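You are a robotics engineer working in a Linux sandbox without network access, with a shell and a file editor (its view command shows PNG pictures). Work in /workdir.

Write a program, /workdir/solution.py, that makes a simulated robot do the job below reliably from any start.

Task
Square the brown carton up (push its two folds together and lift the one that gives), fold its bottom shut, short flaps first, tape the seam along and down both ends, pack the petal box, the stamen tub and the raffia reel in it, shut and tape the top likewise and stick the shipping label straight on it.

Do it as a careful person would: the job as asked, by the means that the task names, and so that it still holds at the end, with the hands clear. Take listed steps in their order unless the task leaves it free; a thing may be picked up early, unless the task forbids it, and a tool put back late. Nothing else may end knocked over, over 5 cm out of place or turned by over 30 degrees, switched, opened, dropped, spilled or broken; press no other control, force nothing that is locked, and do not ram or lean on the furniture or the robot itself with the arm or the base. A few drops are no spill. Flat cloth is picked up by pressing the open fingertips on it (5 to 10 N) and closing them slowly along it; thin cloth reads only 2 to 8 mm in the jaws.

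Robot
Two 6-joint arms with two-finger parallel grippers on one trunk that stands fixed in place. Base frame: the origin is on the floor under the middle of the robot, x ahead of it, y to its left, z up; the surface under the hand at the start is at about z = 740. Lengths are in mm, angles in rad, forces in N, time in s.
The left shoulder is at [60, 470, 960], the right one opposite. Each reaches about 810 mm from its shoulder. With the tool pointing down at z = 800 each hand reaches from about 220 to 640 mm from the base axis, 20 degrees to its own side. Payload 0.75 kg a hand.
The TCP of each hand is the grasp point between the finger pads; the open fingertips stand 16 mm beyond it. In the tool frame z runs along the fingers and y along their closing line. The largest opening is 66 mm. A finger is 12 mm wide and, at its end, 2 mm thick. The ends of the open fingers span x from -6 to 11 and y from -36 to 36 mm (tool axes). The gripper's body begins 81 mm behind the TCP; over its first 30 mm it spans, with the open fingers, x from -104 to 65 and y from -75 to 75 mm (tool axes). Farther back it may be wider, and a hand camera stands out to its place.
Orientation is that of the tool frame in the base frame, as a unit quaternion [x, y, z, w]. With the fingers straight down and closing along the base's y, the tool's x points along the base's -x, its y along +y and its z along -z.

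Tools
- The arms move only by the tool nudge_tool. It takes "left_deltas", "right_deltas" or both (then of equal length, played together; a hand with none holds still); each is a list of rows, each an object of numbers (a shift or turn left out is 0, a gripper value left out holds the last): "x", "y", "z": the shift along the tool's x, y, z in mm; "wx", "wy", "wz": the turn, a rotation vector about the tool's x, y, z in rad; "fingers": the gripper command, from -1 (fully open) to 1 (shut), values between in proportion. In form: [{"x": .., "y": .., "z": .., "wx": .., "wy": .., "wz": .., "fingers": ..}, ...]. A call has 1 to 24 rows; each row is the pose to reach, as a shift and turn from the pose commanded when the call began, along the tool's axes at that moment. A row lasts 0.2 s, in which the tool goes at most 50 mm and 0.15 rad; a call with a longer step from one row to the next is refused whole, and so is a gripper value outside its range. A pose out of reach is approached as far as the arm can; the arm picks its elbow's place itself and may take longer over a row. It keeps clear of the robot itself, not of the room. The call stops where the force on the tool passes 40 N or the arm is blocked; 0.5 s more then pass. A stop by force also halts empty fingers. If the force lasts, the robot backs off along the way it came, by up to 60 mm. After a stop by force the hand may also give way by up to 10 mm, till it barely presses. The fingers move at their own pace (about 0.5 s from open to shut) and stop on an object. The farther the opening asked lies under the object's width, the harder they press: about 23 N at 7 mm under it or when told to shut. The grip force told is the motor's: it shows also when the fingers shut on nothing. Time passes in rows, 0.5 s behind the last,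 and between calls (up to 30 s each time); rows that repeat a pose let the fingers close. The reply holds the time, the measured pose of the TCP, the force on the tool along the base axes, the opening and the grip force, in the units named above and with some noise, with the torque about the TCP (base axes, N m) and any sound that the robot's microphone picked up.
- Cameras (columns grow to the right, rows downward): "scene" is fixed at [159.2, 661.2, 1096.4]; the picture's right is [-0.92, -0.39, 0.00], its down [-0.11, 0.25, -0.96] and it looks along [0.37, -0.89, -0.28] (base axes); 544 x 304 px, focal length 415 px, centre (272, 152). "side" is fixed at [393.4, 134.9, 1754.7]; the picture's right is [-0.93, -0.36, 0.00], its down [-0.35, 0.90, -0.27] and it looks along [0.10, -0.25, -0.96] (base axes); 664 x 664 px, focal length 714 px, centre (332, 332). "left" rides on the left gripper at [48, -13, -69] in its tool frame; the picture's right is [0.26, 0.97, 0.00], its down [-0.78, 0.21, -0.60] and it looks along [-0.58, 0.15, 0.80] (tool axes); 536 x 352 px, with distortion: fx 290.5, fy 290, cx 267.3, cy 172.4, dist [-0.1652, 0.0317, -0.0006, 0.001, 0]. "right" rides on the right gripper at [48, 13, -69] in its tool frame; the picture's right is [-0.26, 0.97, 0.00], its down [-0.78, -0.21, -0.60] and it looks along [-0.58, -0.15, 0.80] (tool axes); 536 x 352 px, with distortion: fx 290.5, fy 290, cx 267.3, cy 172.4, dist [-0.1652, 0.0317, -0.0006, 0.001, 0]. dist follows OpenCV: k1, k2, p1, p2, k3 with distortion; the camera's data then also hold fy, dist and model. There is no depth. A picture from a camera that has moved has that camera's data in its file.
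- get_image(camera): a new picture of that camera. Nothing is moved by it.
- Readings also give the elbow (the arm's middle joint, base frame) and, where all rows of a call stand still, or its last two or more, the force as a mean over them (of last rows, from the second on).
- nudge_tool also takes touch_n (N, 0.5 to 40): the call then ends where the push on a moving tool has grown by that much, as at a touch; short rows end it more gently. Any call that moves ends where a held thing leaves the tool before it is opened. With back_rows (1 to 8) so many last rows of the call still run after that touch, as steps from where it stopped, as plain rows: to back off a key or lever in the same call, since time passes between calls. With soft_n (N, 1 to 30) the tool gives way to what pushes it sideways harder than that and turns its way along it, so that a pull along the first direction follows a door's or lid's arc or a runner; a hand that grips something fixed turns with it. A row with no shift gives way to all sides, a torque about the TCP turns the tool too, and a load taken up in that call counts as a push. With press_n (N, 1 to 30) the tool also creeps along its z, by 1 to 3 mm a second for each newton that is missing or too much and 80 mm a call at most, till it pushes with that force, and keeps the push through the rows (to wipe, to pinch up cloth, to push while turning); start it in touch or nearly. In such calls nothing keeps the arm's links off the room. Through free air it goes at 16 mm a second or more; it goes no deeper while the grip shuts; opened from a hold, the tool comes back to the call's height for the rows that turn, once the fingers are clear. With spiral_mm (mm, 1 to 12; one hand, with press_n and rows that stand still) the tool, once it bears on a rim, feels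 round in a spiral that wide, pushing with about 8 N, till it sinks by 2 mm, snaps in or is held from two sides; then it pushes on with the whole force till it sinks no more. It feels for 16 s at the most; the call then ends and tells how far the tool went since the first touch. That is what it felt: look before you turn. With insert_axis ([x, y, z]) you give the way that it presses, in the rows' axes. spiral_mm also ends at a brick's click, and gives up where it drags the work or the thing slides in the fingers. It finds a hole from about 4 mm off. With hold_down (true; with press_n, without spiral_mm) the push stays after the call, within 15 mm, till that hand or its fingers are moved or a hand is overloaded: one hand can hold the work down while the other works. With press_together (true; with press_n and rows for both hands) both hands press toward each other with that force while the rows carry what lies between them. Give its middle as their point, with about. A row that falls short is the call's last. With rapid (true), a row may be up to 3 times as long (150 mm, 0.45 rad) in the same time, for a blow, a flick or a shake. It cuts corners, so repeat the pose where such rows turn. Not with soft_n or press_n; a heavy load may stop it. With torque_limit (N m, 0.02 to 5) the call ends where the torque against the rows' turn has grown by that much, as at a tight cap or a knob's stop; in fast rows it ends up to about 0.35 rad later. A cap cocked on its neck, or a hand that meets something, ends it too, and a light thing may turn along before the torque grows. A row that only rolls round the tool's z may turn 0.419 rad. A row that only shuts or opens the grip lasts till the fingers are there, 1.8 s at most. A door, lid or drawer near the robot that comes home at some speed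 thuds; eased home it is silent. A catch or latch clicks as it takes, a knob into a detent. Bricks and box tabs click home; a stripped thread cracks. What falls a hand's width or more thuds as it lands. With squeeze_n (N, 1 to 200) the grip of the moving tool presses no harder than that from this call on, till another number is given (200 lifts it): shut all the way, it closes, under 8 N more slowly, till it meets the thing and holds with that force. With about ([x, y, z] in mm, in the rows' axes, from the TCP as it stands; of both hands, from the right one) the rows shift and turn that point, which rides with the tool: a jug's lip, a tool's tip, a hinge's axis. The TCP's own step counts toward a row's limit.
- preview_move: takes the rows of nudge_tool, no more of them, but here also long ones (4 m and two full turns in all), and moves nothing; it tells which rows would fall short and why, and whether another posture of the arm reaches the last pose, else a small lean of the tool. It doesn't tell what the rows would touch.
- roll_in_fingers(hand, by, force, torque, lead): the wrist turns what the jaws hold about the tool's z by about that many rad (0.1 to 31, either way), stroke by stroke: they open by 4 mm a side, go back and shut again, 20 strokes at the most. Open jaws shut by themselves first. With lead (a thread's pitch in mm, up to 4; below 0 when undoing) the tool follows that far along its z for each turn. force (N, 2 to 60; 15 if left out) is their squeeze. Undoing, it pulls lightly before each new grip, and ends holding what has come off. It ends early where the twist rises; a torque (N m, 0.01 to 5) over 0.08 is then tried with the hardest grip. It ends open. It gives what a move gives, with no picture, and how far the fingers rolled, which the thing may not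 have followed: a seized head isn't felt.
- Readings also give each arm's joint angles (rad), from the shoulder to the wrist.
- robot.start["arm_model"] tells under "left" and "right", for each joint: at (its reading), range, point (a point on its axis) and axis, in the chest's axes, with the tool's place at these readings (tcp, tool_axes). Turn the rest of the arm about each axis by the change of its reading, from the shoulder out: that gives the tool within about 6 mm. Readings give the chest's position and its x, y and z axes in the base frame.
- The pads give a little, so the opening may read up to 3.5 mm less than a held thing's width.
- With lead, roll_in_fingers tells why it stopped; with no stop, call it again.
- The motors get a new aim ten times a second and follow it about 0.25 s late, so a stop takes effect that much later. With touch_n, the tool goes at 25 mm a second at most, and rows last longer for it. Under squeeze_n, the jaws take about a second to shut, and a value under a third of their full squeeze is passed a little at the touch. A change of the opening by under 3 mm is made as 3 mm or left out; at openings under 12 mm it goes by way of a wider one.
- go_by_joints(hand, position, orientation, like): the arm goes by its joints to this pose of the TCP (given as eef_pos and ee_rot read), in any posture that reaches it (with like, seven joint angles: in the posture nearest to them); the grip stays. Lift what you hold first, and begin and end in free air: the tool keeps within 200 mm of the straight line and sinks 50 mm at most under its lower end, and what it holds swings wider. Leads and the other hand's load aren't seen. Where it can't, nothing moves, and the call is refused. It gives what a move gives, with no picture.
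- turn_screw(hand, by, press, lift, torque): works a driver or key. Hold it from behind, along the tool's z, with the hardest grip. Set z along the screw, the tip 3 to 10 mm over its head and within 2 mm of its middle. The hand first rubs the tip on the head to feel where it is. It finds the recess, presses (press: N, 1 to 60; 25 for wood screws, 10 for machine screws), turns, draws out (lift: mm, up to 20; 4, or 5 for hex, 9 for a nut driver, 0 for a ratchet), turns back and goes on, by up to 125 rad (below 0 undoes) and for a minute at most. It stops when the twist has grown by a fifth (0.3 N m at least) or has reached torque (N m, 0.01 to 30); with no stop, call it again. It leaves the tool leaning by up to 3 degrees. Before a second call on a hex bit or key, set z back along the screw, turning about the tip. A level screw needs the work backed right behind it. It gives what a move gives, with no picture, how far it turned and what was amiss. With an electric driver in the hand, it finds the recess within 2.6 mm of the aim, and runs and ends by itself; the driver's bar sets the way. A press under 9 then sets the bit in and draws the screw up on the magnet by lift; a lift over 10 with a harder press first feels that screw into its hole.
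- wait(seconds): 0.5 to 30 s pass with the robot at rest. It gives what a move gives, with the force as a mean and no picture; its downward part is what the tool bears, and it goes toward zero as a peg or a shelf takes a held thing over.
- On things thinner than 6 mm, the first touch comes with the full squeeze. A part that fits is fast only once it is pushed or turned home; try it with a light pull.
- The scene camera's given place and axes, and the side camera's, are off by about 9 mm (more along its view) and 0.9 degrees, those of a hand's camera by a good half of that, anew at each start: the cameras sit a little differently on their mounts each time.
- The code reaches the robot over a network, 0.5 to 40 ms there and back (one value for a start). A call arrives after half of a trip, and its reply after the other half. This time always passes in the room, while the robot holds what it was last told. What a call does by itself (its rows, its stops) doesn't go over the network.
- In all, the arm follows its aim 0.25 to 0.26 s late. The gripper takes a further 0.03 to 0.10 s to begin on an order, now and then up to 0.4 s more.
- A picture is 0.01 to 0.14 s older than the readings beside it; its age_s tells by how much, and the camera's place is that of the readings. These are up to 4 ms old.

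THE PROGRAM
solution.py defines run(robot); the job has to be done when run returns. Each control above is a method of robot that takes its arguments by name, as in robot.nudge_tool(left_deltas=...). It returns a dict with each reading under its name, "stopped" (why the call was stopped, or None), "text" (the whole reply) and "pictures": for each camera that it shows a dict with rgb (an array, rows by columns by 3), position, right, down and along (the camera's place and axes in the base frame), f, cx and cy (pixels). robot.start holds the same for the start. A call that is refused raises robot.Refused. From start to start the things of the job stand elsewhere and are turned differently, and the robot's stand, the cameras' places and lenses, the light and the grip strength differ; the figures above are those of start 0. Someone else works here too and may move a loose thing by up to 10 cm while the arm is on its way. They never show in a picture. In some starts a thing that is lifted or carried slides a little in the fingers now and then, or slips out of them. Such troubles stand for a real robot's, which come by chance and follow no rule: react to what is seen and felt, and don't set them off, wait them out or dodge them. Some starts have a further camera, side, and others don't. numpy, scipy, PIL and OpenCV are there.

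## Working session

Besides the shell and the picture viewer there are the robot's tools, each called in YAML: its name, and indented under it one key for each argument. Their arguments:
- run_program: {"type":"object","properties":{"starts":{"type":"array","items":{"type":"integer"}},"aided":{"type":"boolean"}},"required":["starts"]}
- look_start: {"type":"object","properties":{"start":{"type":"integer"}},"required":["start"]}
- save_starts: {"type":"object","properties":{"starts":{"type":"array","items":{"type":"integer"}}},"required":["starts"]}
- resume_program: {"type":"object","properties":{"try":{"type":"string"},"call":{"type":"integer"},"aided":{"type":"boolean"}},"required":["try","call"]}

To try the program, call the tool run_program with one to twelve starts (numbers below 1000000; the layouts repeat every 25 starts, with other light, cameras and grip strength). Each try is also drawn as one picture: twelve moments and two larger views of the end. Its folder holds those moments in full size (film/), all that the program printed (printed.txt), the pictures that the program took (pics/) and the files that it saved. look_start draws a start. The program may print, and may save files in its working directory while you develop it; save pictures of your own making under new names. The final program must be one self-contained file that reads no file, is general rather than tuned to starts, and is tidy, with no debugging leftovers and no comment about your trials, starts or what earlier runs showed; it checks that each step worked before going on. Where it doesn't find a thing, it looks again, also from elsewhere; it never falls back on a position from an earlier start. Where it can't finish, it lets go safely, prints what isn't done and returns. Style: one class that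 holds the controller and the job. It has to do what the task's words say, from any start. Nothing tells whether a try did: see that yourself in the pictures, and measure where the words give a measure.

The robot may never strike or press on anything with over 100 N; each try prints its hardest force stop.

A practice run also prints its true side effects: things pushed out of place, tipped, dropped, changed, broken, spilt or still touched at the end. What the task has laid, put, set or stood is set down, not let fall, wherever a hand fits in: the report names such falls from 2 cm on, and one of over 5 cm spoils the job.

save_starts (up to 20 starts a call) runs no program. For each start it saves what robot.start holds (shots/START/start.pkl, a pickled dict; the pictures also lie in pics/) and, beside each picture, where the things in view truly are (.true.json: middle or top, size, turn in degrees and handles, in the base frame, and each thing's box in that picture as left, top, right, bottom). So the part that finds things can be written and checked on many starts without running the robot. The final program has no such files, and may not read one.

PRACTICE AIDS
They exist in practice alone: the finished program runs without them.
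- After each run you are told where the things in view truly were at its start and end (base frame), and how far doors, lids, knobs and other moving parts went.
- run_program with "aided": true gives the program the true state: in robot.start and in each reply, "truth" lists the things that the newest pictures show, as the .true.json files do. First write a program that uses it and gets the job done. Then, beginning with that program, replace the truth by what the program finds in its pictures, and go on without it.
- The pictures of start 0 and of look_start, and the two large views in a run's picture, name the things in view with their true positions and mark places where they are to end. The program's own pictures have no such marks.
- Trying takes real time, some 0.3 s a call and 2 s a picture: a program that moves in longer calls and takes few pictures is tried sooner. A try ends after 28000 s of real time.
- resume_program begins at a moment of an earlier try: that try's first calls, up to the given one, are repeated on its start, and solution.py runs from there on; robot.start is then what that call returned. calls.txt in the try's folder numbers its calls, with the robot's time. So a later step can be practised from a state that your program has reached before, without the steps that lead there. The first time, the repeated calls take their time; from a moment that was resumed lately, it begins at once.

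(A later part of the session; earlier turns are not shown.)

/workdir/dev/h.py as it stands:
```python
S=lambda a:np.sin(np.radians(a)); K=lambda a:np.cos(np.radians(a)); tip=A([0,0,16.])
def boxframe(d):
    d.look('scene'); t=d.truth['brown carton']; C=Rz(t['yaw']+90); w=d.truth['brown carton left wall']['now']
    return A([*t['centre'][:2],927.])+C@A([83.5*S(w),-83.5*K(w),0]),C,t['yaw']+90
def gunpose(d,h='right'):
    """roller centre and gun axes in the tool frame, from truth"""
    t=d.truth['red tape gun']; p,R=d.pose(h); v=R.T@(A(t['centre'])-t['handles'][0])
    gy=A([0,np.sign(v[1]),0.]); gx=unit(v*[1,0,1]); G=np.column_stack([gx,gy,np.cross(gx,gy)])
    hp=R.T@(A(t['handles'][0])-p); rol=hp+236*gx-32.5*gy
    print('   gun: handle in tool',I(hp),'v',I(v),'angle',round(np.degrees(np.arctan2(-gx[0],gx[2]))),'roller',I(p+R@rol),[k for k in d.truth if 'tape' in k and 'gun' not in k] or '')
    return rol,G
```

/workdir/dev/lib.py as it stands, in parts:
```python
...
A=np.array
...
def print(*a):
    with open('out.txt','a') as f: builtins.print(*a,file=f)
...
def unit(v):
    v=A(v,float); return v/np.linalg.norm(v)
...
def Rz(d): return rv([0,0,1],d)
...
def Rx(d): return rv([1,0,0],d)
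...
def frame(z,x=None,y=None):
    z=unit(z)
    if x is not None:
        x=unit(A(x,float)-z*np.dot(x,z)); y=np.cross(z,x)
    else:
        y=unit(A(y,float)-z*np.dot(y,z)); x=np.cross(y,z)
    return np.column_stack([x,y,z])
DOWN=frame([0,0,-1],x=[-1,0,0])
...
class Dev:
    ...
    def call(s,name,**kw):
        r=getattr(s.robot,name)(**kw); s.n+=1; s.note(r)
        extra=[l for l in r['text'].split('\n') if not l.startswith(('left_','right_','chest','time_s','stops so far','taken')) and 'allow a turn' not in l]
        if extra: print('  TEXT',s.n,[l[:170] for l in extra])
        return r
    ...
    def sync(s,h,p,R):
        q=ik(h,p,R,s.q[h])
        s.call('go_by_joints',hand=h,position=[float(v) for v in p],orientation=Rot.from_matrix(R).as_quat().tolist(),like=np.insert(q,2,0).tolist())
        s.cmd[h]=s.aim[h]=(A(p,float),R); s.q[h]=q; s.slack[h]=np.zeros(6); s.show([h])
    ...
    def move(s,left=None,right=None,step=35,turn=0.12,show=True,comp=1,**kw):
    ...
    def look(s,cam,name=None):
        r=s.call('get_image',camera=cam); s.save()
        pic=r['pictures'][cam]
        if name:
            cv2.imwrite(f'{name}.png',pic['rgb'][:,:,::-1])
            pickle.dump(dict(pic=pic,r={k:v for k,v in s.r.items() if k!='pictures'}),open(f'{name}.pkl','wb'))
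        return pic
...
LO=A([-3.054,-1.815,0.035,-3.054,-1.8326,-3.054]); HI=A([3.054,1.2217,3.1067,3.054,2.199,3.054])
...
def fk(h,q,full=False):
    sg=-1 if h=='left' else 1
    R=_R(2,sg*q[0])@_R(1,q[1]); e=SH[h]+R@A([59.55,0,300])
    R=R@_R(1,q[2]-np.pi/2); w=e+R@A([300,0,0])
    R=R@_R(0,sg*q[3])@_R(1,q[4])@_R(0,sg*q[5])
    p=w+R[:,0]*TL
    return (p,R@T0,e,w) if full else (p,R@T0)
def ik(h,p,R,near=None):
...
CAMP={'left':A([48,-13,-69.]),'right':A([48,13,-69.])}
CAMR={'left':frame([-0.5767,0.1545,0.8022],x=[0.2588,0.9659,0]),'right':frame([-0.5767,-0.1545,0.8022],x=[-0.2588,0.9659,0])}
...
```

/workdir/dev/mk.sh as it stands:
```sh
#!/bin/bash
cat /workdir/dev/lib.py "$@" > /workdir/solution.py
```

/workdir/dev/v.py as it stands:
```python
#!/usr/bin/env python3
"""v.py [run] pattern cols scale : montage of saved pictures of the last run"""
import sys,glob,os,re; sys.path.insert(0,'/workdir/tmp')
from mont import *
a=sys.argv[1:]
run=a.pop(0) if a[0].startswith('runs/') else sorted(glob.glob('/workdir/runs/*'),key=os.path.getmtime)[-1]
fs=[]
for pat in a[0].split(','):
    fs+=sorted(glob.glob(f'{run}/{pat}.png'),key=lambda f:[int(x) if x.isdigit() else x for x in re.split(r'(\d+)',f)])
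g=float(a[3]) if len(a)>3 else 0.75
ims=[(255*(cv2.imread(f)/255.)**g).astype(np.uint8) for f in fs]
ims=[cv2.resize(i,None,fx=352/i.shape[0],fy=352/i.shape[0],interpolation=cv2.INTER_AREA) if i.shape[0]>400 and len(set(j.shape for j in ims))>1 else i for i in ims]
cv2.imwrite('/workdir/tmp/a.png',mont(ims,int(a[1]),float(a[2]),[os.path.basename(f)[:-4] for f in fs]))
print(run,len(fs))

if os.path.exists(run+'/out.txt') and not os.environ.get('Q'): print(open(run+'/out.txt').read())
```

View /workdir/tmp/a.png

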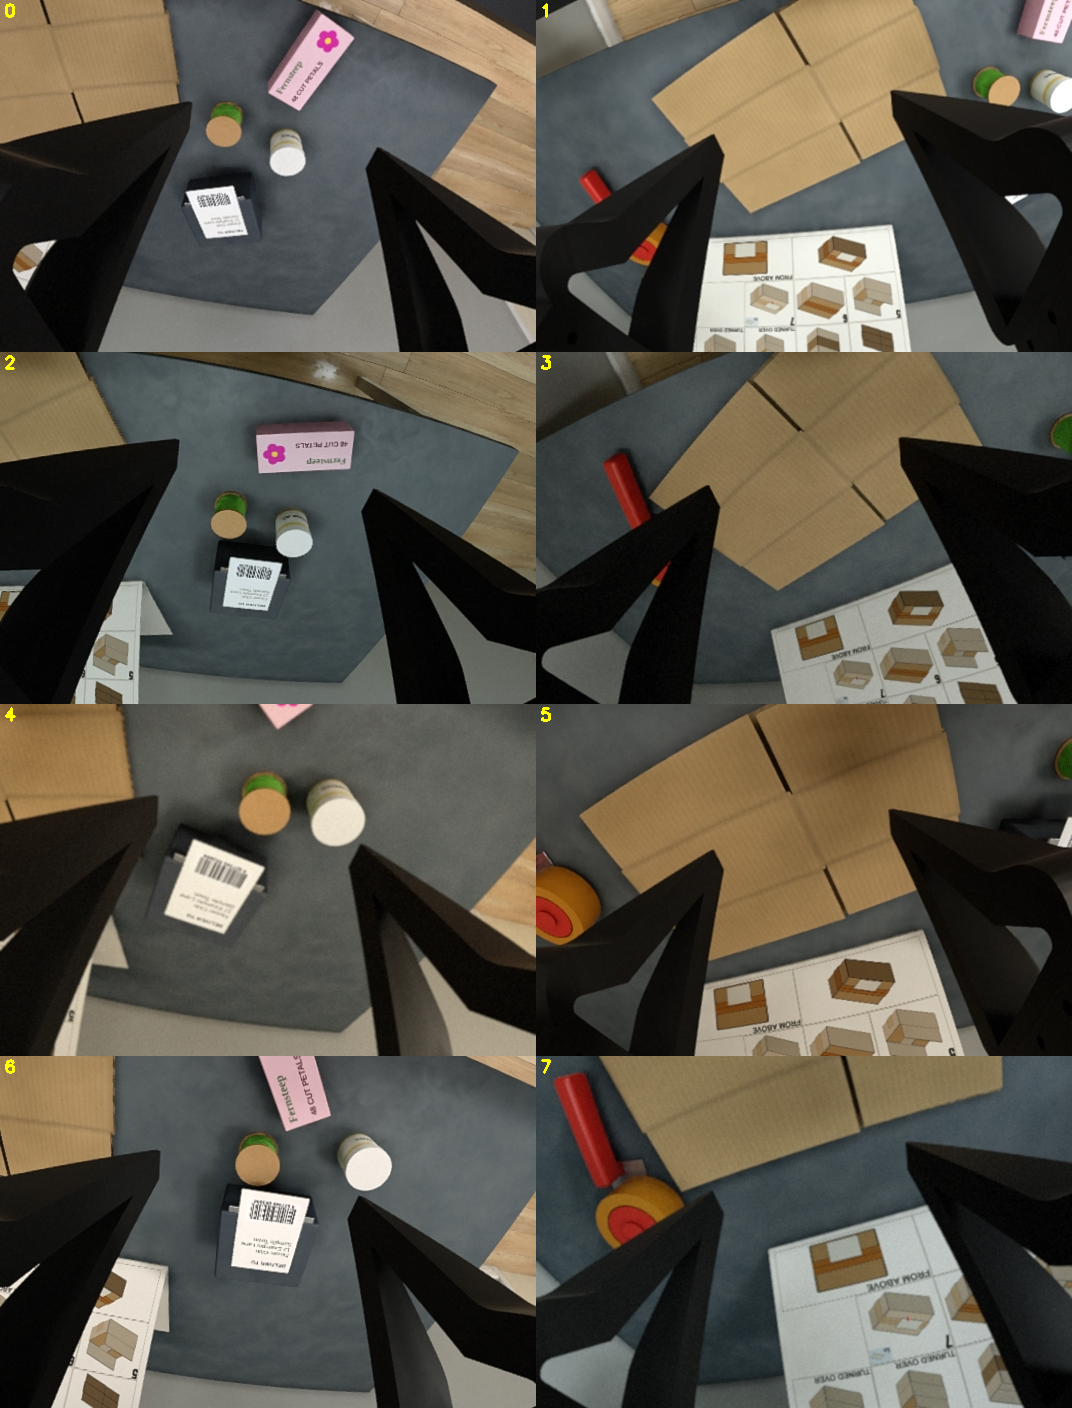

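```bash
cd /workdir; cat > tmp/col.py <<'E'
import sys,pickle,json,glob,numpy as np,cv2
sys.path.insert(0,'tmp'); from ortho import project
np.set_printoptions(precision=2,suppress=True,linewidth=200)
L=pickle.load(open('tmp/layouts.pkl','rb'))
from scipy.ndimage import gaussian_filter
for s in range(0,30):
    r=pickle.load(open(f'shots/{s}/start.pkl','rb')); o=f'{s:2d}'
    for h in ('left','right'):
        p=r['pictures'][h]; im=cv2.GaussianBlur(p['rgb'].astype(np.float32),(0,0),1.2)+4
        u=np.log(im[...,0]/im[...,1]); v=np.log(im[...,2]/im[...,1]); l=np.log(im.mean(2))
        w=np.log(im[...,0]/im[...,2])
        fing=np.median(im[300:,:60].mean(2))
        m=(im.mean(2)>45)&(im.mean(2)<130); 
        t=np.percentile(w[m],30); T=m&(abs(w-t)<0.08)
        C=(w-t>0.45)&(w-t<1.1)&(im.mean(2)>60)&(u-np.median(u[T])>0.15)
        o+=f' | f{p["f"]:.0f} fg{fing:3.0f} T {np.percentile(im.mean(2)[T],[3,50,97]).round()} u{np.median(u[T]):.2f} v{np.median(v[T]):.2f}'
        if h=='right': o+=f' C l{np.median(l[C])-np.median(l[T]):.2f} u{np.percentile(u[C],[10,50,90])-np.median(u[T])} v{np.percentile(v[C],[10,50,90])-np.median(v[T])}'
    print(o)
E
python3 tmp/col.py; cat tmp/mont.py; ls runs/048_start9/pics | head -8
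```

```text
 0 | f290 fg 12 T [57. 81. 95.] u-0.10 v0.04 | f290 fg 11 T [ 59.  83. 100.] u-0.06 v-0.04 C l0.48 u[0.25 0.26 0.27] v[-0.4  -0.38 -0.35]
 1 | f290 fg 19 T [ 56.  87. 110.] u-0.07 v0.05 | f290 fg 14 T [ 68.  94. 114.] u-0.10 v0.03 C l0.51 u[0.26 0.26 0.27] v[-0.39 -0.38 -0.35]
 2 | f290 fg 21 T [ 56.  83. 102.] u-0.04 v-0.05 | f290 fg104 T [ 53.  82. 110.] u-0.06 v-0.06 C l0.54 u[0.25 0.26 0.28] v[-0.42 -0.38 -0.36]
 3 | f290 fg 18 T [ 72. 105. 128.] u-0.09 v0.06 | f290 fg108 T [ 62.  86. 107.] u-0.03 v0.01 C l0.50 u[0.25 0.26 0.27] v[-0.39 -0.37 -0.35]
 4 | f290 fg  7 T [ 59. 100. 117.] u0.00 v-0.03 | f290 fg 12 T [ 72. 102. 115.] u-0.05 v0.00 C l0.44 u[0.24 0.25 0.27] v[-0.38 -0.35 -0.34]
 5 | f290 fg  7 T [ 59.  85. 101.] u-0.13 v0.02 | f290 fg 90 T [52. 71. 91.] u-0.10 v0.00 C l0.46 u[0.26 0.27 0.28] v[-0.4  -0.38 -0.35]
 6 | f290 fg 13 T [ 65.  96. 116.] u-0.06 v0.03 | f290 fg113 T [56. 82. 99.] u-0.07 v0.04 C l0.46 u[0.26 0.26 0.27] v[-0.39 -0.38 -0.36]
 7 | f290 fg  8 T [ 73. 105. 121.] u-0.04 v-0.03 | f290 fg121 T [ 67.  96. 114.] u0.01 v-0.07 C l0.44 u[0.23 0.24 0.26] v[-0.38 -0.35 -0.33]
 8 | f290 fg  8 T [ 58.  83. 100.] u0.04 v-0.08 | f290 fg 98 T [50. 68. 80.] u-0.08 v-0.00 C l0.46 u[0.26 0.27 0.3 ] v[-0.44 -0.41 -0.39]
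 9 | f290 fg 13 T [ 60.  88. 106.] u-0.07 v0.05 | f290 fg 72 T [ 60.  91. 123.] u-0.06 v0.02 C l0.31 u[0.26 0.28 0.32] v[-0.5  -0.42 -0.38]
10 | f290 fg  9 T [ 57.  87. 110.] u-0.06 v0.04 | f290 fg 16 T [52. 78. 94.] u-0.06 v0.04 C l0.45 u[0.25 0.26 0.28] v[-0.42 -0.4  -0.38]
11 | f290 fg  6 T [ 63.  88. 111.] u-0.10 v0.03 | f290 fg104 T [ 58.  89. 109.] u-0.06 v-0.00 C l0.47 u[0.24 0.26 0.28] v[-0.37 -0.35 -0.29]
12 | f290 fg 17 T [ 58.  90. 103.] u-0.01 v-0.08 | f290 fg 11 T [53. 75. 86.] u-0.03 v-0.05 C l0.39 u[0.25 0.26 0.31] v[-0.5  -0.41 -0.38]
13 | f290 fg 12 T [ 67.  95. 110.] u-0.04 v-0.05 | f290 fg  9 T [ 64.  97. 111.] u-0.04 v-0.04 C l0.41 u[0.23 0.24 0.25] v[-0.38 -0.35 -0.33]
14 | f290 fg  6 T [ 61.  83. 100.] u-0.01 v-0.02 | f290 fg107 T [ 56.  81. 101.] u-0.03 v-0.00 C l0.49 u[0.24 0.25 0.27] v[-0.42 -0.38 -0.35]
15 | f290 fg  7 T [ 62.  90. 112.] u-0.01 v-0.01 | f290 fg 91 T [50. 76. 98.] u0.01 v-0.03 C l0.49 u[0.24 0.25 0.26] v[-0.42 -0.4  -0.37]
16 | f290 fg 11 T [ 72.  97. 111.] u-0.03 v-0.06 | f290 fg111 T [ 63.  90. 102.] u-0.05 v-0.06 C l0.33 u[0.25 0.26 0.3 ] v[-0.47 -0.39 -0.35]
17 | f290 fg  6 T [ 72. 107. 127.] u-0.12 v0.06 | f290 fg128 T [ 70. 100. 116.] u-0.11 v0.09 C l0.41 u[0.26 0.27 0.27] v[-0.37 -0.35 -0.33]
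18 | f290 fg  9 T [ 59.  86. 109.] u-0.07 v0.01 | f290 fg125 T [49. 73. 88.] u-0.15 v0.05 C l0.46 u[0.28 0.3  0.31] v[-0.43 -0.41 -0.38]
19 | f290 fg  7 T [ 58.  90. 106.] u-0.05 v0.00 | f290 fg113 T [ 56.  85. 109.] u-0.08 v0.00 C l0.45 u[0.25 0.26 0.3 ] v[-0.46 -0.4  -0.37]
20 | f290 fg  8 T [ 66.  99. 122.] u-0.07 v-0.02 | f290 fg146 T [ 68. 104. 127.] u-0.11 v-0.03 C l0.50 u[0.26 0.27 0.33] v[-0.54 -0.37 -0.34]
21 | f290 fg 20 T [ 58.  93. 111.] u-0.12 v0.04 | f290 fg105 T [ 57.  86. 103.] u-0.02 v-0.02 C l0.46 u[0.25 0.26 0.28] v[-0.42 -0.38 -0.37]
22 | f290 fg  7 T [ 60.  83. 112.] u-0.09 v0.01 | f290 fg  9 T [ 65.  96. 112.] u-0.11 v0.03 C l0.36 u[0.27 0.27 0.31] v[-0.44 -0.37 -0.34]
23 | f290 fg  7 T [ 61.  93. 109.] u-0.12 v0.08 | f290 fg 18 T [ 62.  94. 111.] u-0.05 v0.05 C l0.42 u[0.25 0.26 0.29] v[-0.4  -0.37 -0.35]
24 | f290 fg 18 T [ 74. 107. 123.] u-0.17 v0.11 | f290 fg106 T [57. 78. 92.] u-0.03 v0.04 C l0.45 u[0.27 0.28 0.3 ] v[-0.42 -0.37 -0.35]
25 | f290 fg 15 T [ 75. 118. 129.] u-0.04 v0.02 | f290 fg141 T [ 70. 103. 128.] u-0.01 v-0.01 C l0.47 u[0.22 0.24 0.29] v[-0.46 -0.34 -0.32]
26 | f290 fg  8 T [ 70.  98. 116.] u-0.07 v0.01 | f290 fg100 T [58. 80. 92.] u-0.07 v0.02 C l0.44 u[0.26 0.27 0.29] v[-0.42 -0.39 -0.38]
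27 | f290 fg 18 T [ 67.  98. 120.] u-0.07 v0.02 | f290 fg 94 T [50. 70. 88.] u-0.07 v0.00 C l0.48 u[0.26 0.27 0.3 ] v[-0.45 -0.4  -0.38]
28 | f290 fg  6 T [ 67.  96. 114.] u-0.07 v0.01 | f290 fg 96 T [ 67.  99. 117.] u-0.08 v-0.02 C l0.43 u[0.25 0.26 0.27] v[-0.39 -0.36 -0.34]
29 | f290 fg  8 T [ 66. 102. 125.] u-0.07 v-0.01 | f290 fg151 T [ 65.  99. 129.] u-0.05 v-0.05 C l0.52 u[0.24 0.25 0.26] v[-0.38 -0.34 -0.33]
import cv2, numpy as np, sys
def mont(files, cols, scale=1.0, labels=None):
    ims=[]
    for i,f in enumerate(files):
        im=cv2.imread(f) if isinstance(f,str) else f
        if im is None: im=np.zeros_like(ims[0]) if ims else np.zeros((100,100,3),np.uint8)
        else:
            im=cv2.resize(im,None,fx=scale,fy=scale,interpolation=cv2.INTER_AREA if scale<1 else cv2.INTER_CUBIC)
        if labels: cv2.putText(im,str(labels[i]),(4,16),cv2.FONT_HERSHEY_SIMPLEX,0.55,(0,255,255),2)
        ims.append(im)
    h=max(i.shape[0] for i in ims); w=max(i.shape[1] for i in ims)
    rows=(len(ims)+cols-1)//cols
    M=np.zeros((rows*h,cols*w,3),np.uint8)
    for k,im in enumerate(ims):
        M[(k//cols)*h:(k//cols)*h+im.shape[0],(k%cols)*w:(k%cols)*w+im.shape[1]]=im
    return M
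000_left.json
000_left.png
000_right.json
000_right.png
000_scene.json
000_scene.png
000_side.json
000_side.png
```

```bash
cd /workdir; cat > dev/e31.py <<'E'
def view_pose(h,pos,target,az):
    a=unit(A(target)-pos); C=frame(a,y=[K(az),S(az),0]); C=C@Rx(-8)
    R=C@CAMR[h].T
    return pos-R@CAMP[h],R
def run(robot):
    d=Dev(robot); rng=np.random.default_rng(2)
    t=d.truth['brown carton']; c=A(t['centre'])+Rz(t['yaw']+90)@[0,-85,10]
    pickle.dump(d.truth,open('truth.pkl','wb'))
    d.move(left=[(None,None,1)]*2,right=[(None,None,1)]*2)
    park={'left':[300,380,1050],'right':[300,-560,1050]}
    for h,o in (('left','right'),('right','left')):
        d.sync(o,park[o],DOWN); k=0
        while k<12:
            pos=rng.uniform([200,-300 if h=='left' else -560,1020],[560,200 if h=='left' else 100,1250]); az=rng.uniform(-180,180)
            if not 330<np.linalg.norm(pos-c)<520 or (pos-c)[2]<0.62*np.linalg.norm(pos-c): continue
            p,R=view_pose(h,pos,c,az); q=ik(h,p,R,[0,0,1,0,1,0])
            if q is None or not((q>LO+0.15).all() and (q<HI-0.15).all()) or q[2]<0.4 or abs(q[3])>1.9 or q[4]<0.2: continue
            _,_,e,w=fk(h,q,True)
            if p[2]<950 or p[0]>540 or p[0]<220 or w[0]<180 or w[0]>540: continue
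            d.q[h]=q
            try: d.sync(h,p,R)
            except robot.Refused as ex: print('refused',str(ex)[:100]); continue
            d.call('wait',seconds=0.5); d.look(h,f'{h}{k}'); k+=1
E
dev/mk.sh dev/h.py dev/e31.py; python3 dev/mock.py 9
```

```text
mock ok
```

run_program:
  starts: [9,22,47]
  aided: true

```text
start 9: the program ran to its end; ended at 78 s after 75 calls; force stops 0; side effects: none; picture: runs/049_start9/film.png
truly, at the start (base frame, mm): brown carton middle [433.0, -36.0, 742.0], turned -104.0 degrees; petal box middle [319.0, 286.0, 760.0], turned -106.0 degrees; brown carton inside top [390.0, -25.0, 828.0], turned -104.0 degrees; stamen tub middle [453.0, 343.0, 769.0], turned -90.0 degrees; raffia reel middle [442.0, 235.0, 765.0], turned -84.0 degrees; shipping label middle [560.0, 308.0, 815.0], turned -118.0 degrees; brown carton left bottom flap middle [354.0, 19.0, 749.0], turned to 0.0 degrees (shut 90.0, open 0.0); brown carton front bottom flap middle [342.0, -14.0, 742.0], turned to 0.0 degrees (shut 90.0, open 0.0); brown carton left wall middle [441.0, -2.0, 749.0], turned to 2.0 degrees (shut 90.0, open 0.0); brown carton back bottom flap middle [302.0, -179.0, 752.0], turned to 0.0 degrees (shut 90.0, open 0.0); brown carton back wall middle [393.0, -201.0, 752.0], turned to 178.0 degrees (shut 90.0, open 0.0); brown carton left top flap middle [529.0, -23.0, 749.0], turned to 0.0 degrees (shut 90.0, open 0.0); brown carton front top flap middle [524.0, -58.0, 742.0], turned to 0.0 degrees (shut 90.0, open 0.0); brown carton back top flap middle [484.0, -223.0, 752.0], turned to 0.0 degrees (shut 90.0, open 0.0); label feeder middle [583.0, 296.0, 777.0], turned -118.0 degrees; carton leaflet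 middle [776.0, -47.0, 873.0], turned -77.0 degrees
truly, at the end (base frame, mm): brown carton middle [433.0, -36.0, 742.0], turned -104.0 degrees; petal box middle [319.0, 286.0, 760.0], turned -106.0 degrees; brown carton inside top [390.0, -25.0, 828.0], turned -104.0 degrees; stamen tub middle [453.0, 343.0, 769.0], turned -90.0 degrees; raffia reel middle [442.0, 235.0, 765.0], turned -84.0 degrees; shipping label middle [560.0, 308.0, 815.0], turned -118.0 degrees; brown carton back wall middle [393.0, -201.0, 752.0], turned to 178.0 degrees (shut 90.0, open 0.0); brown carton back top flap middle [484.0, -223.0, 752.0], turned to 0.0 degrees (shut 90.0, open 0.0); brown carton back bottom flap middle [302.0, -179.0, 752.0], turned to 0.0 degrees (shut 90.0, open 0.0); red tape gun middle [550.0, -487.0, 769.0], turned 9.0 degrees; label feeder middle [583.0, 296.0, 777.0], turned -118.0 degrees; brown carton front top flap middle [524.0, -58.0, 742.0], turned to 0.0 degrees (shut 90.0, open 0.0); brown carton front bottom flap middle [342.0, -14.0, 742.0], turned to 0.0 degrees (shut 90.0, open 0.0); brown carton left wall middle [441.0, -2.0, 749.0], turned to 2.0 degrees (shut 90.0, open 0.0); brown carton left top flap middle [529.0, -23.0, 749.0], turned to 0.0 degrees (shut 90.0, open 0.0); brown carton left bottom flap middle [354.0, 19.0, 749.0], turned to 0.0 degrees (shut 90.0, open 0.0)
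truly, parts that move: brown carton left bottom flap turns from 90 (shut) to 0 (open) degrees: 0 at the start, 0 to 0 on the way, 0 at the end; brown carton front bottom flap turns from 90 (shut) to 0 (open) degrees: 0 at the start, 0 to 0 on the way, 0 at the end; brown carton left wall turns from 90 (shut) to 0 (open) degrees: 2 at the start, 2 to 2 on the way, 2 at the end; brown carton back bottom flap turns from 90 (shut) to 0 (open) degrees: 0 at the start, 0 to 0 on the way, 0 at the end; brown carton back wall turns from 90 (shut) to 0 (open) degrees: 178 at the start, 178 to 178 on the way, 178 at the end; brown carton left top flap turns from 90 (shut) to 0 (open) degrees: 0 at the start, 0 to 0 on the way, 0 at the end; brown carton front top flap turns from 90 (shut) to 0 (open) degrees: 0 at the start, 0 to 0 on the way, 0 at the end; brown carton back top flap turns from 90 (shut) to 0 (open) degrees: 0 at the start, 0 to 0 on the way, 0 at the end

start 22: the program ran to its end; ended at 82 s after 75 calls; force stops 0; side effects: none; picture: runs/049_start22/film.png
truly, at the start (base frame, mm): brown carton middle [435.0, -15.0, 742.0], turned -90.0 degrees; petal box middle [327.0, 303.0, 760.0], turned -109.0 degrees; brown carton inside top [390.0, -15.0, 828.0], turned -90.0 degrees; stamen tub middle [425.0, 315.0, 769.0], turned -90.0 degrees; raffia reel middle [425.0, 215.0, 765.0], turned -90.0 degrees; shipping label middle [549.0, 255.0, 815.0], turned -90.0 degrees; label feeder middle [575.0, 255.0, 777.0], turned -90.0 degrees; brown carton back bottom flap middle [341.0, -185.0, 752.0], turned to 0.0 degrees (shut 90.0, open 0.0); brown carton front bottom flap middle [341.0, -15.0, 742.0], turned to 0.0 degrees (shut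 90.0, open 0.0); brown carton left bottom flap middle [345.0, 20.0, 749.0], turned to 0.0 degrees (shut 90.0, open 0.0); brown carton back wall middle [435.0, -185.0, 752.0], turned to 178.0 degrees (shut 90.0, open 0.0); brown carton left wall middle [435.0, 20.0, 749.0], turned to 2.0 degrees (shut 90.0, open 0.0); brown carton back top flap middle [529.0, -185.0, 752.0], turned to 0.0 degrees (shut 90.0, open 0.0); brown carton front top flap middle [529.0, -15.0, 742.0], turned to 0.0 degrees (shut 90.0, open 0.0); brown carton left top flap middle [525.0, 20.0, 749.0], turned to 0.0 degrees (shut 90.0, open 0.0); red tape gun middle [460.0, -419.0, 769.0], turned 0.0 degrees
truly, at the end (base frame, mm): brown carton middle [435.0, -15.0, 742.0], turned -90.0 degrees; petal box middle [327.0, 303.0, 760.0], turned -109.0 degrees; brown carton inside top [390.0, -15.0, 828.0], turned -90.0 degrees; stamen tub middle [425.0, 315.0, 769.0], turned -90.0 degrees; raffia reel middle [425.0, 215.0, 765.0], turned -90.0 degrees; shipping label middle [549.0, 255.0, 815.0], turned -90.0 degrees; brown carton back bottom flap middle [341.0, -185.0, 752.0], turned to 0.0 degrees (shut 90.0, open 0.0); brown carton back wall middle [435.0, -185.0, 752.0], turned to 178.0 degrees (shut 90.0, open 0.0); brown carton back top flap middle [529.0, -185.0, 752.0], turned to 0.0 degrees (shut 90.0, open 0.0); brown carton front bottom flap middle [341.0, -15.0, 742.0], turned to 0.0 degrees (shut 90.0, open 0.0); red tape gun middle [460.0, -419.0, 769.0], turned 0.0 degrees; brown carton left bottom flap middle [345.0, 20.0, 749.0], turned to 0.0 degrees (shut 90.0, open 0.0); brown carton left wall middle [435.0, 20.0, 749.0], turned to 2.0 degrees (shut 90.0, open 0.0); brown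 carton front top flap middle [529.0, -15.0, 742.0], turned to 0.0 degrees (shut 90.0, open 0.0); brown carton left top flap middle [525.0, 20.0, 749.0], turned to 0.0 degrees (shut 90.0, open 0.0); label feeder middle [575.0, 255.0, 777.0], turned -90.0 degrees
truly, parts that move: brown carton back bottom flap turns from 90 (shut) to 0 (open) degrees: 0 at the start, 0 to 0 on the way, 0 at the end; brown carton front bottom flap turns from 90 (shut) to 0 (open) degrees: 0 at the start, 0 to 0 on the way, 0 at the end; brown carton left bottom flap turns from 90 (shut) to 0 (open) degrees: 0 at the start, 0 to 0 on the way, 0 at the end; brown carton back wall turns from 90 (shut) to 0 (open) degrees: 178 at the start, 178 to 178 on the way, 178 at the end; brown carton left wall turns from 90 (shut) to 0 (open) degrees: 2 at the start, 2 to 2 on the way, 2 at the end; brown carton back top flap turns from 90 (shut) to 0 (open) degrees: 0 at the start, 0 to 0 on the way, 0 at the end; brown carton front top flap turns from 90 (shut) to 0 (open) degrees: 0 at the start, 0 to 0 on the way, 0 at the end; brown carton left top flap turns from 90 (shut) to 0 (open) degrees: 0 at the start, 0 to 0 on the way, 0 at the end

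start 47: the program ran to its end; ended at 79 s after 75 calls; force stops 0; side effects: none; picture: runs/049_start47/film.png
truly, at the start (base frame, mm): brown carton middle [435.0, -15.0, 742.0], turned -90.0 degrees; petal box middle [327.0, 303.0, 760.0], turned -109.0 degrees; brown carton inside top [390.0, -15.0, 828.0], turned -90.0 degrees; stamen tub middle [425.0, 315.0, 769.0], turned -90.0 degrees; raffia reel middle [425.0, 215.0, 765.0], turned -90.0 degrees; shipping label middle [549.0, 255.0, 815.0], turned -90.0 degrees; brown carton front bottom flap middle [341.0, -15.0, 742.0], turned to 0.0 degrees (shut 90.0, open 0.0); brown carton back bottom flap middle [341.0, -185.0, 752.0], turned to 0.0 degrees (shut 90.0, open 0.0); brown carton left bottom flap middle [345.0, 20.0, 749.0], turned to 0.0 degrees (shut 90.0, open 0.0); brown carton back wall middle [435.0, -185.0, 752.0], turned to 178.0 degrees (shut 90.0, open 0.0); brown carton left wall middle [435.0, 20.0, 749.0], turned to 2.0 degrees (shut 90.0, open 0.0); label feeder middle [575.0, 255.0, 777.0], turned -90.0 degrees; brown carton front top flap middle [529.0, -15.0, 742.0], turned to 0.0 degrees (shut 90.0, open 0.0); brown carton back top flap middle [529.0, -185.0, 752.0], turned to 0.0 degrees (shut 90.0, open 0.0); brown carton left top flap middle [525.0, 20.0, 749.0], turned to 0.0 degrees (shut 90.0, open 0.0); brown carton right top flap middle [525.0, -220.0, 745.0], turned to -0.0 degrees (shut 90.0, open 0.0)
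truly, at the end (base frame, mm): petal box middle [327.0, 303.0, 760.0], turned -109.0 degrees; brown carton inside top [390.0, -15.0, 828.0], turned -90.0 degrees; stamen tub middle [425.0, 315.0, 769.0], turned -90.0 degrees; raffia reel middle [425.0, 215.0, 765.0], turned -90.0 degrees; shipping label middle [549.0, 255.0, 815.0], turned -90.0 degrees; brown carton back bottom flap middle [341.0, -185.0, 752.0], turned to 0.0 degrees (shut 90.0, open 0.0); brown carton back wall middle [435.0, -185.0, 752.0], turned to 178.0 degrees (shut 90.0, open 0.0); brown carton back top flap middle [529.0, -185.0, 752.0], turned to 0.0 degrees (shut 90.0, open 0.0); brown carton right top flap middle [525.0, -220.0, 745.0], turned to -0.0 degrees (shut 90.0, open 0.0); brown carton front bottom flap middle [341.0, -15.0, 742.0], turned to 0.0 degrees (shut 90.0, open 0.0); red tape gun middle [460.0, -420.0, 769.0], turned 0.0 degrees; brown carton left bottom flap middle [345.0, 20.0, 749.0], turned to 0.0 degrees (shut 90.0, open 0.0); brown carton left wall middle [435.0, 20.0, 749.0], turned to 2.0 degrees (shut 90.0, open 0.0); brown carton front top flap middle [529.0, -15.0, 742.0], turned to 0.0 degrees (shut 90.0, open 0.0); brown carton left top flap middle [525.0, 20.0, 749.0], turned to 0.0 degrees (shut 90.0, open 0.0); label feeder middle [575.0, 255.0, 777.0], turned -90.0 degrees
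truly, parts that move: brown carton front bottom flap turns from 90 (shut) to 0 (open) degrees: 0 at the start, 0 to 0 on the way, 0 at the end; brown carton back bottom flap turns from 90 (shut) to 0 (open) degrees: 0 at the start, 0 to 0 on the way, 0 at the end; brown carton left bottom flap turns from 90 (shut) to 0 (open) degrees: 0 at the start, 0 to 0 on the way, 0 at the end; brown carton back wall turns from 90 (shut) to 0 (open) degrees: 178 at the start, 178 to 178 on the way, 178 at the end; brown carton left wall turns from 90 (shut) to 0 (open) degrees: 2 at the start, 2 to 2 on the way, 2 at the end; brown carton front top flap turns from 90 (shut) to 0 (open) degrees: 0 at the start, 0 to 0 on the way, 0 at the end; brown carton back top flap turns from 90 (shut) to 0 (open) degrees: 0 at the start, 0 to 0 on the way, 0 at the end; brown carton left top flap turns from 90 (shut) to 0 (open) degrees: 0 at the start, 0 to 0 on the way, 0 at the end
```

```bash
cd /workdir; Q=1 python3 dev/v.py runs/049_start9 'left*,right*' 4 0.5; grep -a TEXT runs/049_start9/out.txt | head -5;  grep -a refused runs/049_*/out.txt | head -5
```

```text
runs/049_start9 24
```

View /workdir/tmp/a.png

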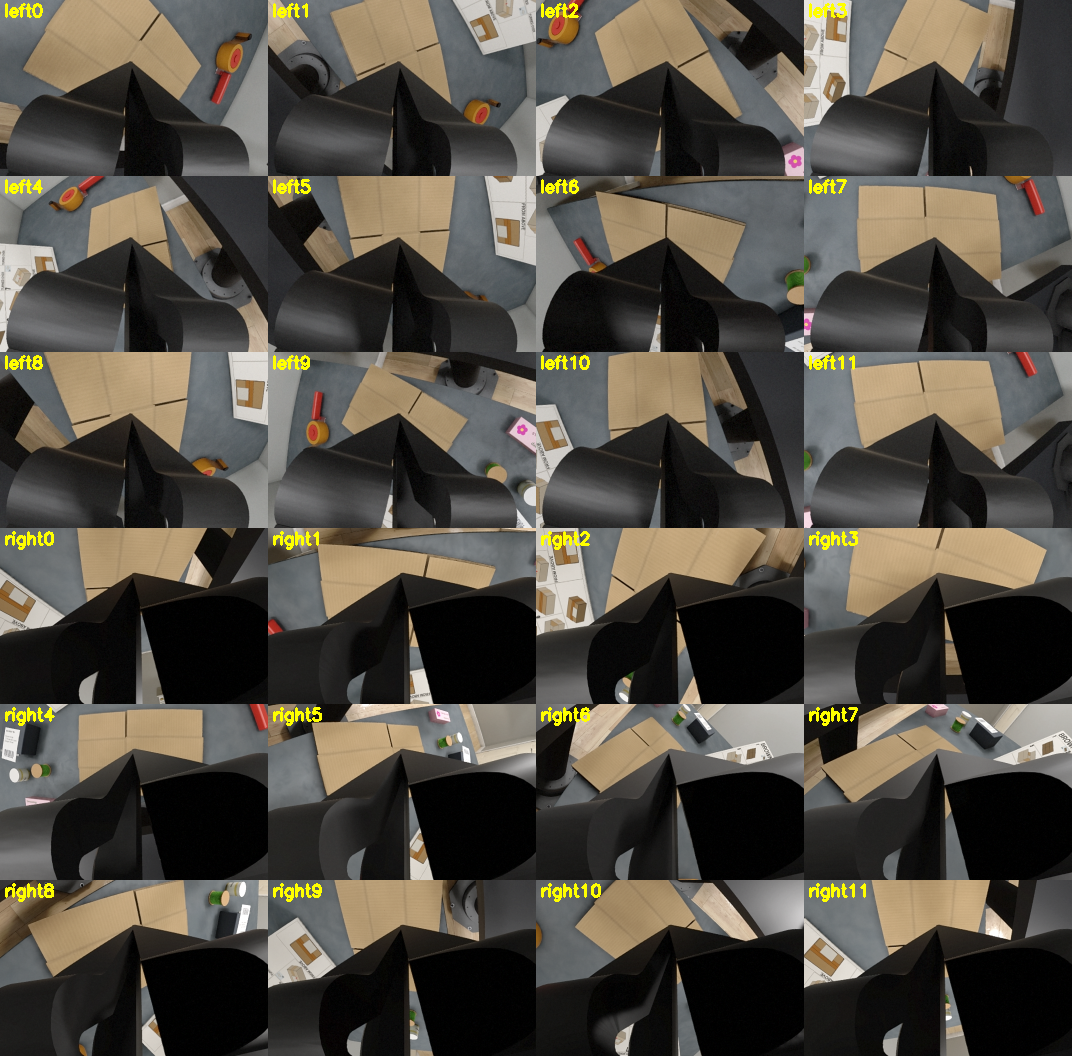

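```bash
cd /workdir; cat > tmp/fm.py <<'E'
import pickle,numpy as np,cv2
acc=[];
for s in range(30):
    r=pickle.load(open(f'shots/{s}/start.pkl','rb'))
    for h in ('left','right'):
        p=r['pictures'][h]; Km=np.array([[p['f'],0,p['cx']],[0,p['fy'],p['cy']],[0,0,1]]); Kn=np.array([[290,0,310],[0,290,200],[0,0,1.]])
        mx,my=cv2.initUndistortRectifyMap(Km,p['dist'],None,Kn,(620,400),cv2.CV_32FC1)
        im=cv2.remap(p['rgb'],mx,my,cv2.INTER_LINEAR,borderValue=(128,128,128))
        m=(im.mean(2)<42).astype(np.float32)
        acc.append(m if h=='left' else m[:,::-1])
    if s<3: print(p['f'],p['fy'],p['cx'],p['cy'],p['dist'],p['rgb'].shape)
a=np.mean(acc,0); o=cv2.applyColorMap((255*a**0.5).astype(np.uint8),cv2.COLORMAP_JET)
for x in range(0,620,50): cv2.line(o,(x,0),(x,400),(255,255,255),1); cv2.putText(o,str(x),(x+1,10),0,0.35,(255,255,255))
for y in range(0,400,50): cv2.line(o,(0,y),(620,y),(255,255,255),1); cv2.putText(o,str(y),(1,y+10),0,0.35,(255,255,255))
cv2.imwrite('tmp/a.png',o)
E
python3 tmp/fm.py
```

```text
290.5 290.0 267.3 172.4 [-0.1652  0.0317 -0.0006  0.001   0.    ] (352, 536, 3)
290.5 290.0 267.3 172.4 [-0.1652  0.0317 -0.0006  0.001   0.    ] (352, 536, 3)
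290.5 290.0 267.3 172.4 [-0.1652  0.0317 -0.0006  0.001   0.    ] (352, 536, 3)
```

View /workdir/tmp/a.png

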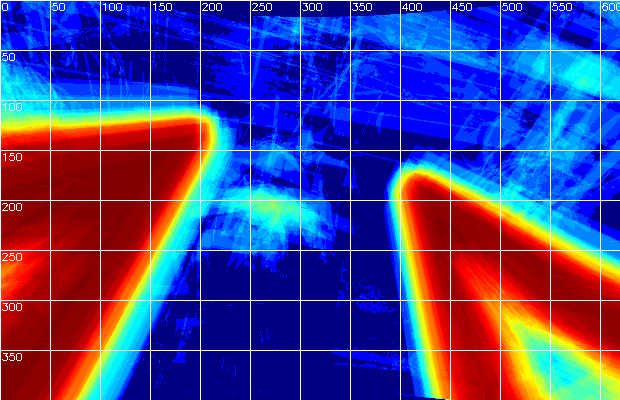

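```bash
cd /workdir; cat > tmp/geo.py <<'E'
exec(open('dev/lib.py').read()); import builtins,glob; print=builtins.print
def dump(T):
    t=T['brown carton']; C=Rz(t['yaw']+90); o=A([*t['centre'][:2],0])
    print(t)
    for k,v in sorted(T.items()):
        if k.startswith('brown carton ') and 'pivot' in v: print(k[13:].ljust(18),'c',C.T@(A(v['centre'])-o),'piv',C.T@(A(v['pivot'])-o),'now',v['now'], 'h',[C.T@(A(h)-o) for h in v.get('handles',[])])
L=pickle.load(open('tmp/layouts.pkl','rb')); dump(L[22])
for run in ('042','030'):
    f=sorted(glob.glob(f'runs/{run}*/state*.pkl'),key=lambda s:int(s.split('state')[-1][:-4]))[-1]; print(f); dump(pickle.load(open(f,'rb'))['truth'])
E
python3 tmp/geo.py
```

```text
{'name': 'brown carton', 'centre': [435.0, -15.0, 742.0], 'size': [240.0, 101.0, 4.0], 'yaw': -90.0, 'tilt': 0, 'foot_top_z': [740.0, 743.0], 'box': [70, -23, 96, 51]}
back bottom flap   c [ -94. -170.  752.] piv [ -51. -170.  752.] now 0.0 h [array([-129., -209.,  752.])]
back top flap      c [  94. -170.  752.] piv [  51. -170.  752.] now 0.0 h [array([ 129., -170.,  752.])]
back wall          c [   0. -170.  752.] piv [   0. -290.  750.] now 178.0 h []
front bottom flap  c [-94.   0. 742.] piv [-51.   0. 742.] now 0.0 h [array([-129.,   39.,  742.])]
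front top flap     c [ 94.   0. 742.] piv [ 51.   0. 742.] now 0.0 h [array([129.,   0., 742.])]
left bottom flap   c [-90.  35. 749.] piv [-47.  35. 749.] now 0.0 h [array([-125.,    8.,  750.])]
left top flap      c [ 90.  35. 749.] piv [ 47.  35. 749.] now 0.0 h [array([125.,  35., 749.])]
left wall          c [  0.  35. 749.] piv [  0. -50. 750.] now 2.0 h []
runs/042_start9/state200.pkl
{'name': 'brown carton', 'centre': [317.0, -120.0, 876.0], 'size': [240.0, 101.0, 4.0], 'yaw': -85.0, 'tilt': 90, 'foot_top_z': [826.0, 927.0]}
back bottom flap   c [130.7   2.6 927. ] piv [173.9   2.9 927. ] now 90.3 h [array([ 96.2, -36.5, 927. ])]
back top flap      c [170.8   2.1 783. ] piv [173.9   2.9 826. ] now 4.7 h [array([167.8,   2.4, 748. ])]
back wall          c [173.9   2.9 876. ] piv [ 172.4 -117.5  876. ] now 89.7 h []
front bottom flap  c [ 43.2   0.2 929. ] piv [  0.   0. 927.] now 87.6 h [array([ 77.8,  40.4, 930. ])]
front top flap     c [ -3.    0.3 783. ] piv [  0.   0. 826.] now -3.9 h [array([ -5. ,   0.4, 748. ])]
left bottom flap   c [ 87.3  79.7 923. ] piv [ 86. 123. 923.] now 90.0 h [array([114.4,  45.2, 923. ])]
left top flap      c [ 86. 123. 786.] piv [ 86. 123. 829.] now 0.0 h [array([ 86., 123., 752.])]
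left wall          c [ 86. 123. 876.] piv [171.3 122.5 876. ] now 90.3 h []
right bottom flap  c [ 87.6 -76.9 923. ] piv [  87.9 -120.1  923. ] now 90.0 h [array([ 59.5, -42.4, 923. ])]
right top flap     c [  75.8 -120.1  786. ] piv [  76.7 -121.1  830. ] now 0.6 h [array([  75.8, -120.1,  752. ])]
right wall         c [  87.9 -120.1  876. ] piv [   2.6 -119.7  876. ] now 90.3 h []
runs/030_start9/state93.pkl
{'name': 'brown carton', 'centre': [329.0, -75.0, 876.0], 'size': [240.0, 101.0, 4.0], 'yaw': -90.0, 'tilt': 90, 'foot_top_z': [826.0, 927.0]}
back bottom flap   c [173. -42. 970.] piv [168. -42. 927.] now -6.9 h [array([ 178.,  -81., 1005.])]
back top flap      c [168. -42. 783.] piv [168. -42. 826.] now 0.1 h [array([168., -42., 748.])]
back wall          c [168. -42. 876.] piv [ 167. -162.  876.] now 104.7 h []
front bottom flap  c [  0.   0. 970.] piv [  0.   0. 927.] now 0.0 h [array([   0.,   39., 1005.])]
front top flap     c [  1.   0. 783.] piv [  0.   0. 826.] now 1.3 h [array([  2.,   0., 748.])]
left bottom flap   c [ 84. 101. 966.] piv [ 84. 101. 923.] now 0.0 h [array([ 110.,   94., 1001.])]
left top flap      c [ 84. 101. 787.] piv [ 84. 101. 830.] now 0.0 h [array([ 84., 101., 752.])]
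left wall          c [ 84. 101. 876.] piv [166.  78. 876.] now 75.3 h []
right bottom flap  c [  84. -143.  966.] piv [  84. -143.  923.] now -0.0 h [array([  58., -136., 1001.])]
right top flap     c [  84. -142.  787.] piv [  84. -143.  830.] now 0.6 h [array([  84., -142.,  752.])]
right wall         c [  84. -143.  876.] piv [   2. -120.  876.] now 75.3 h []
```

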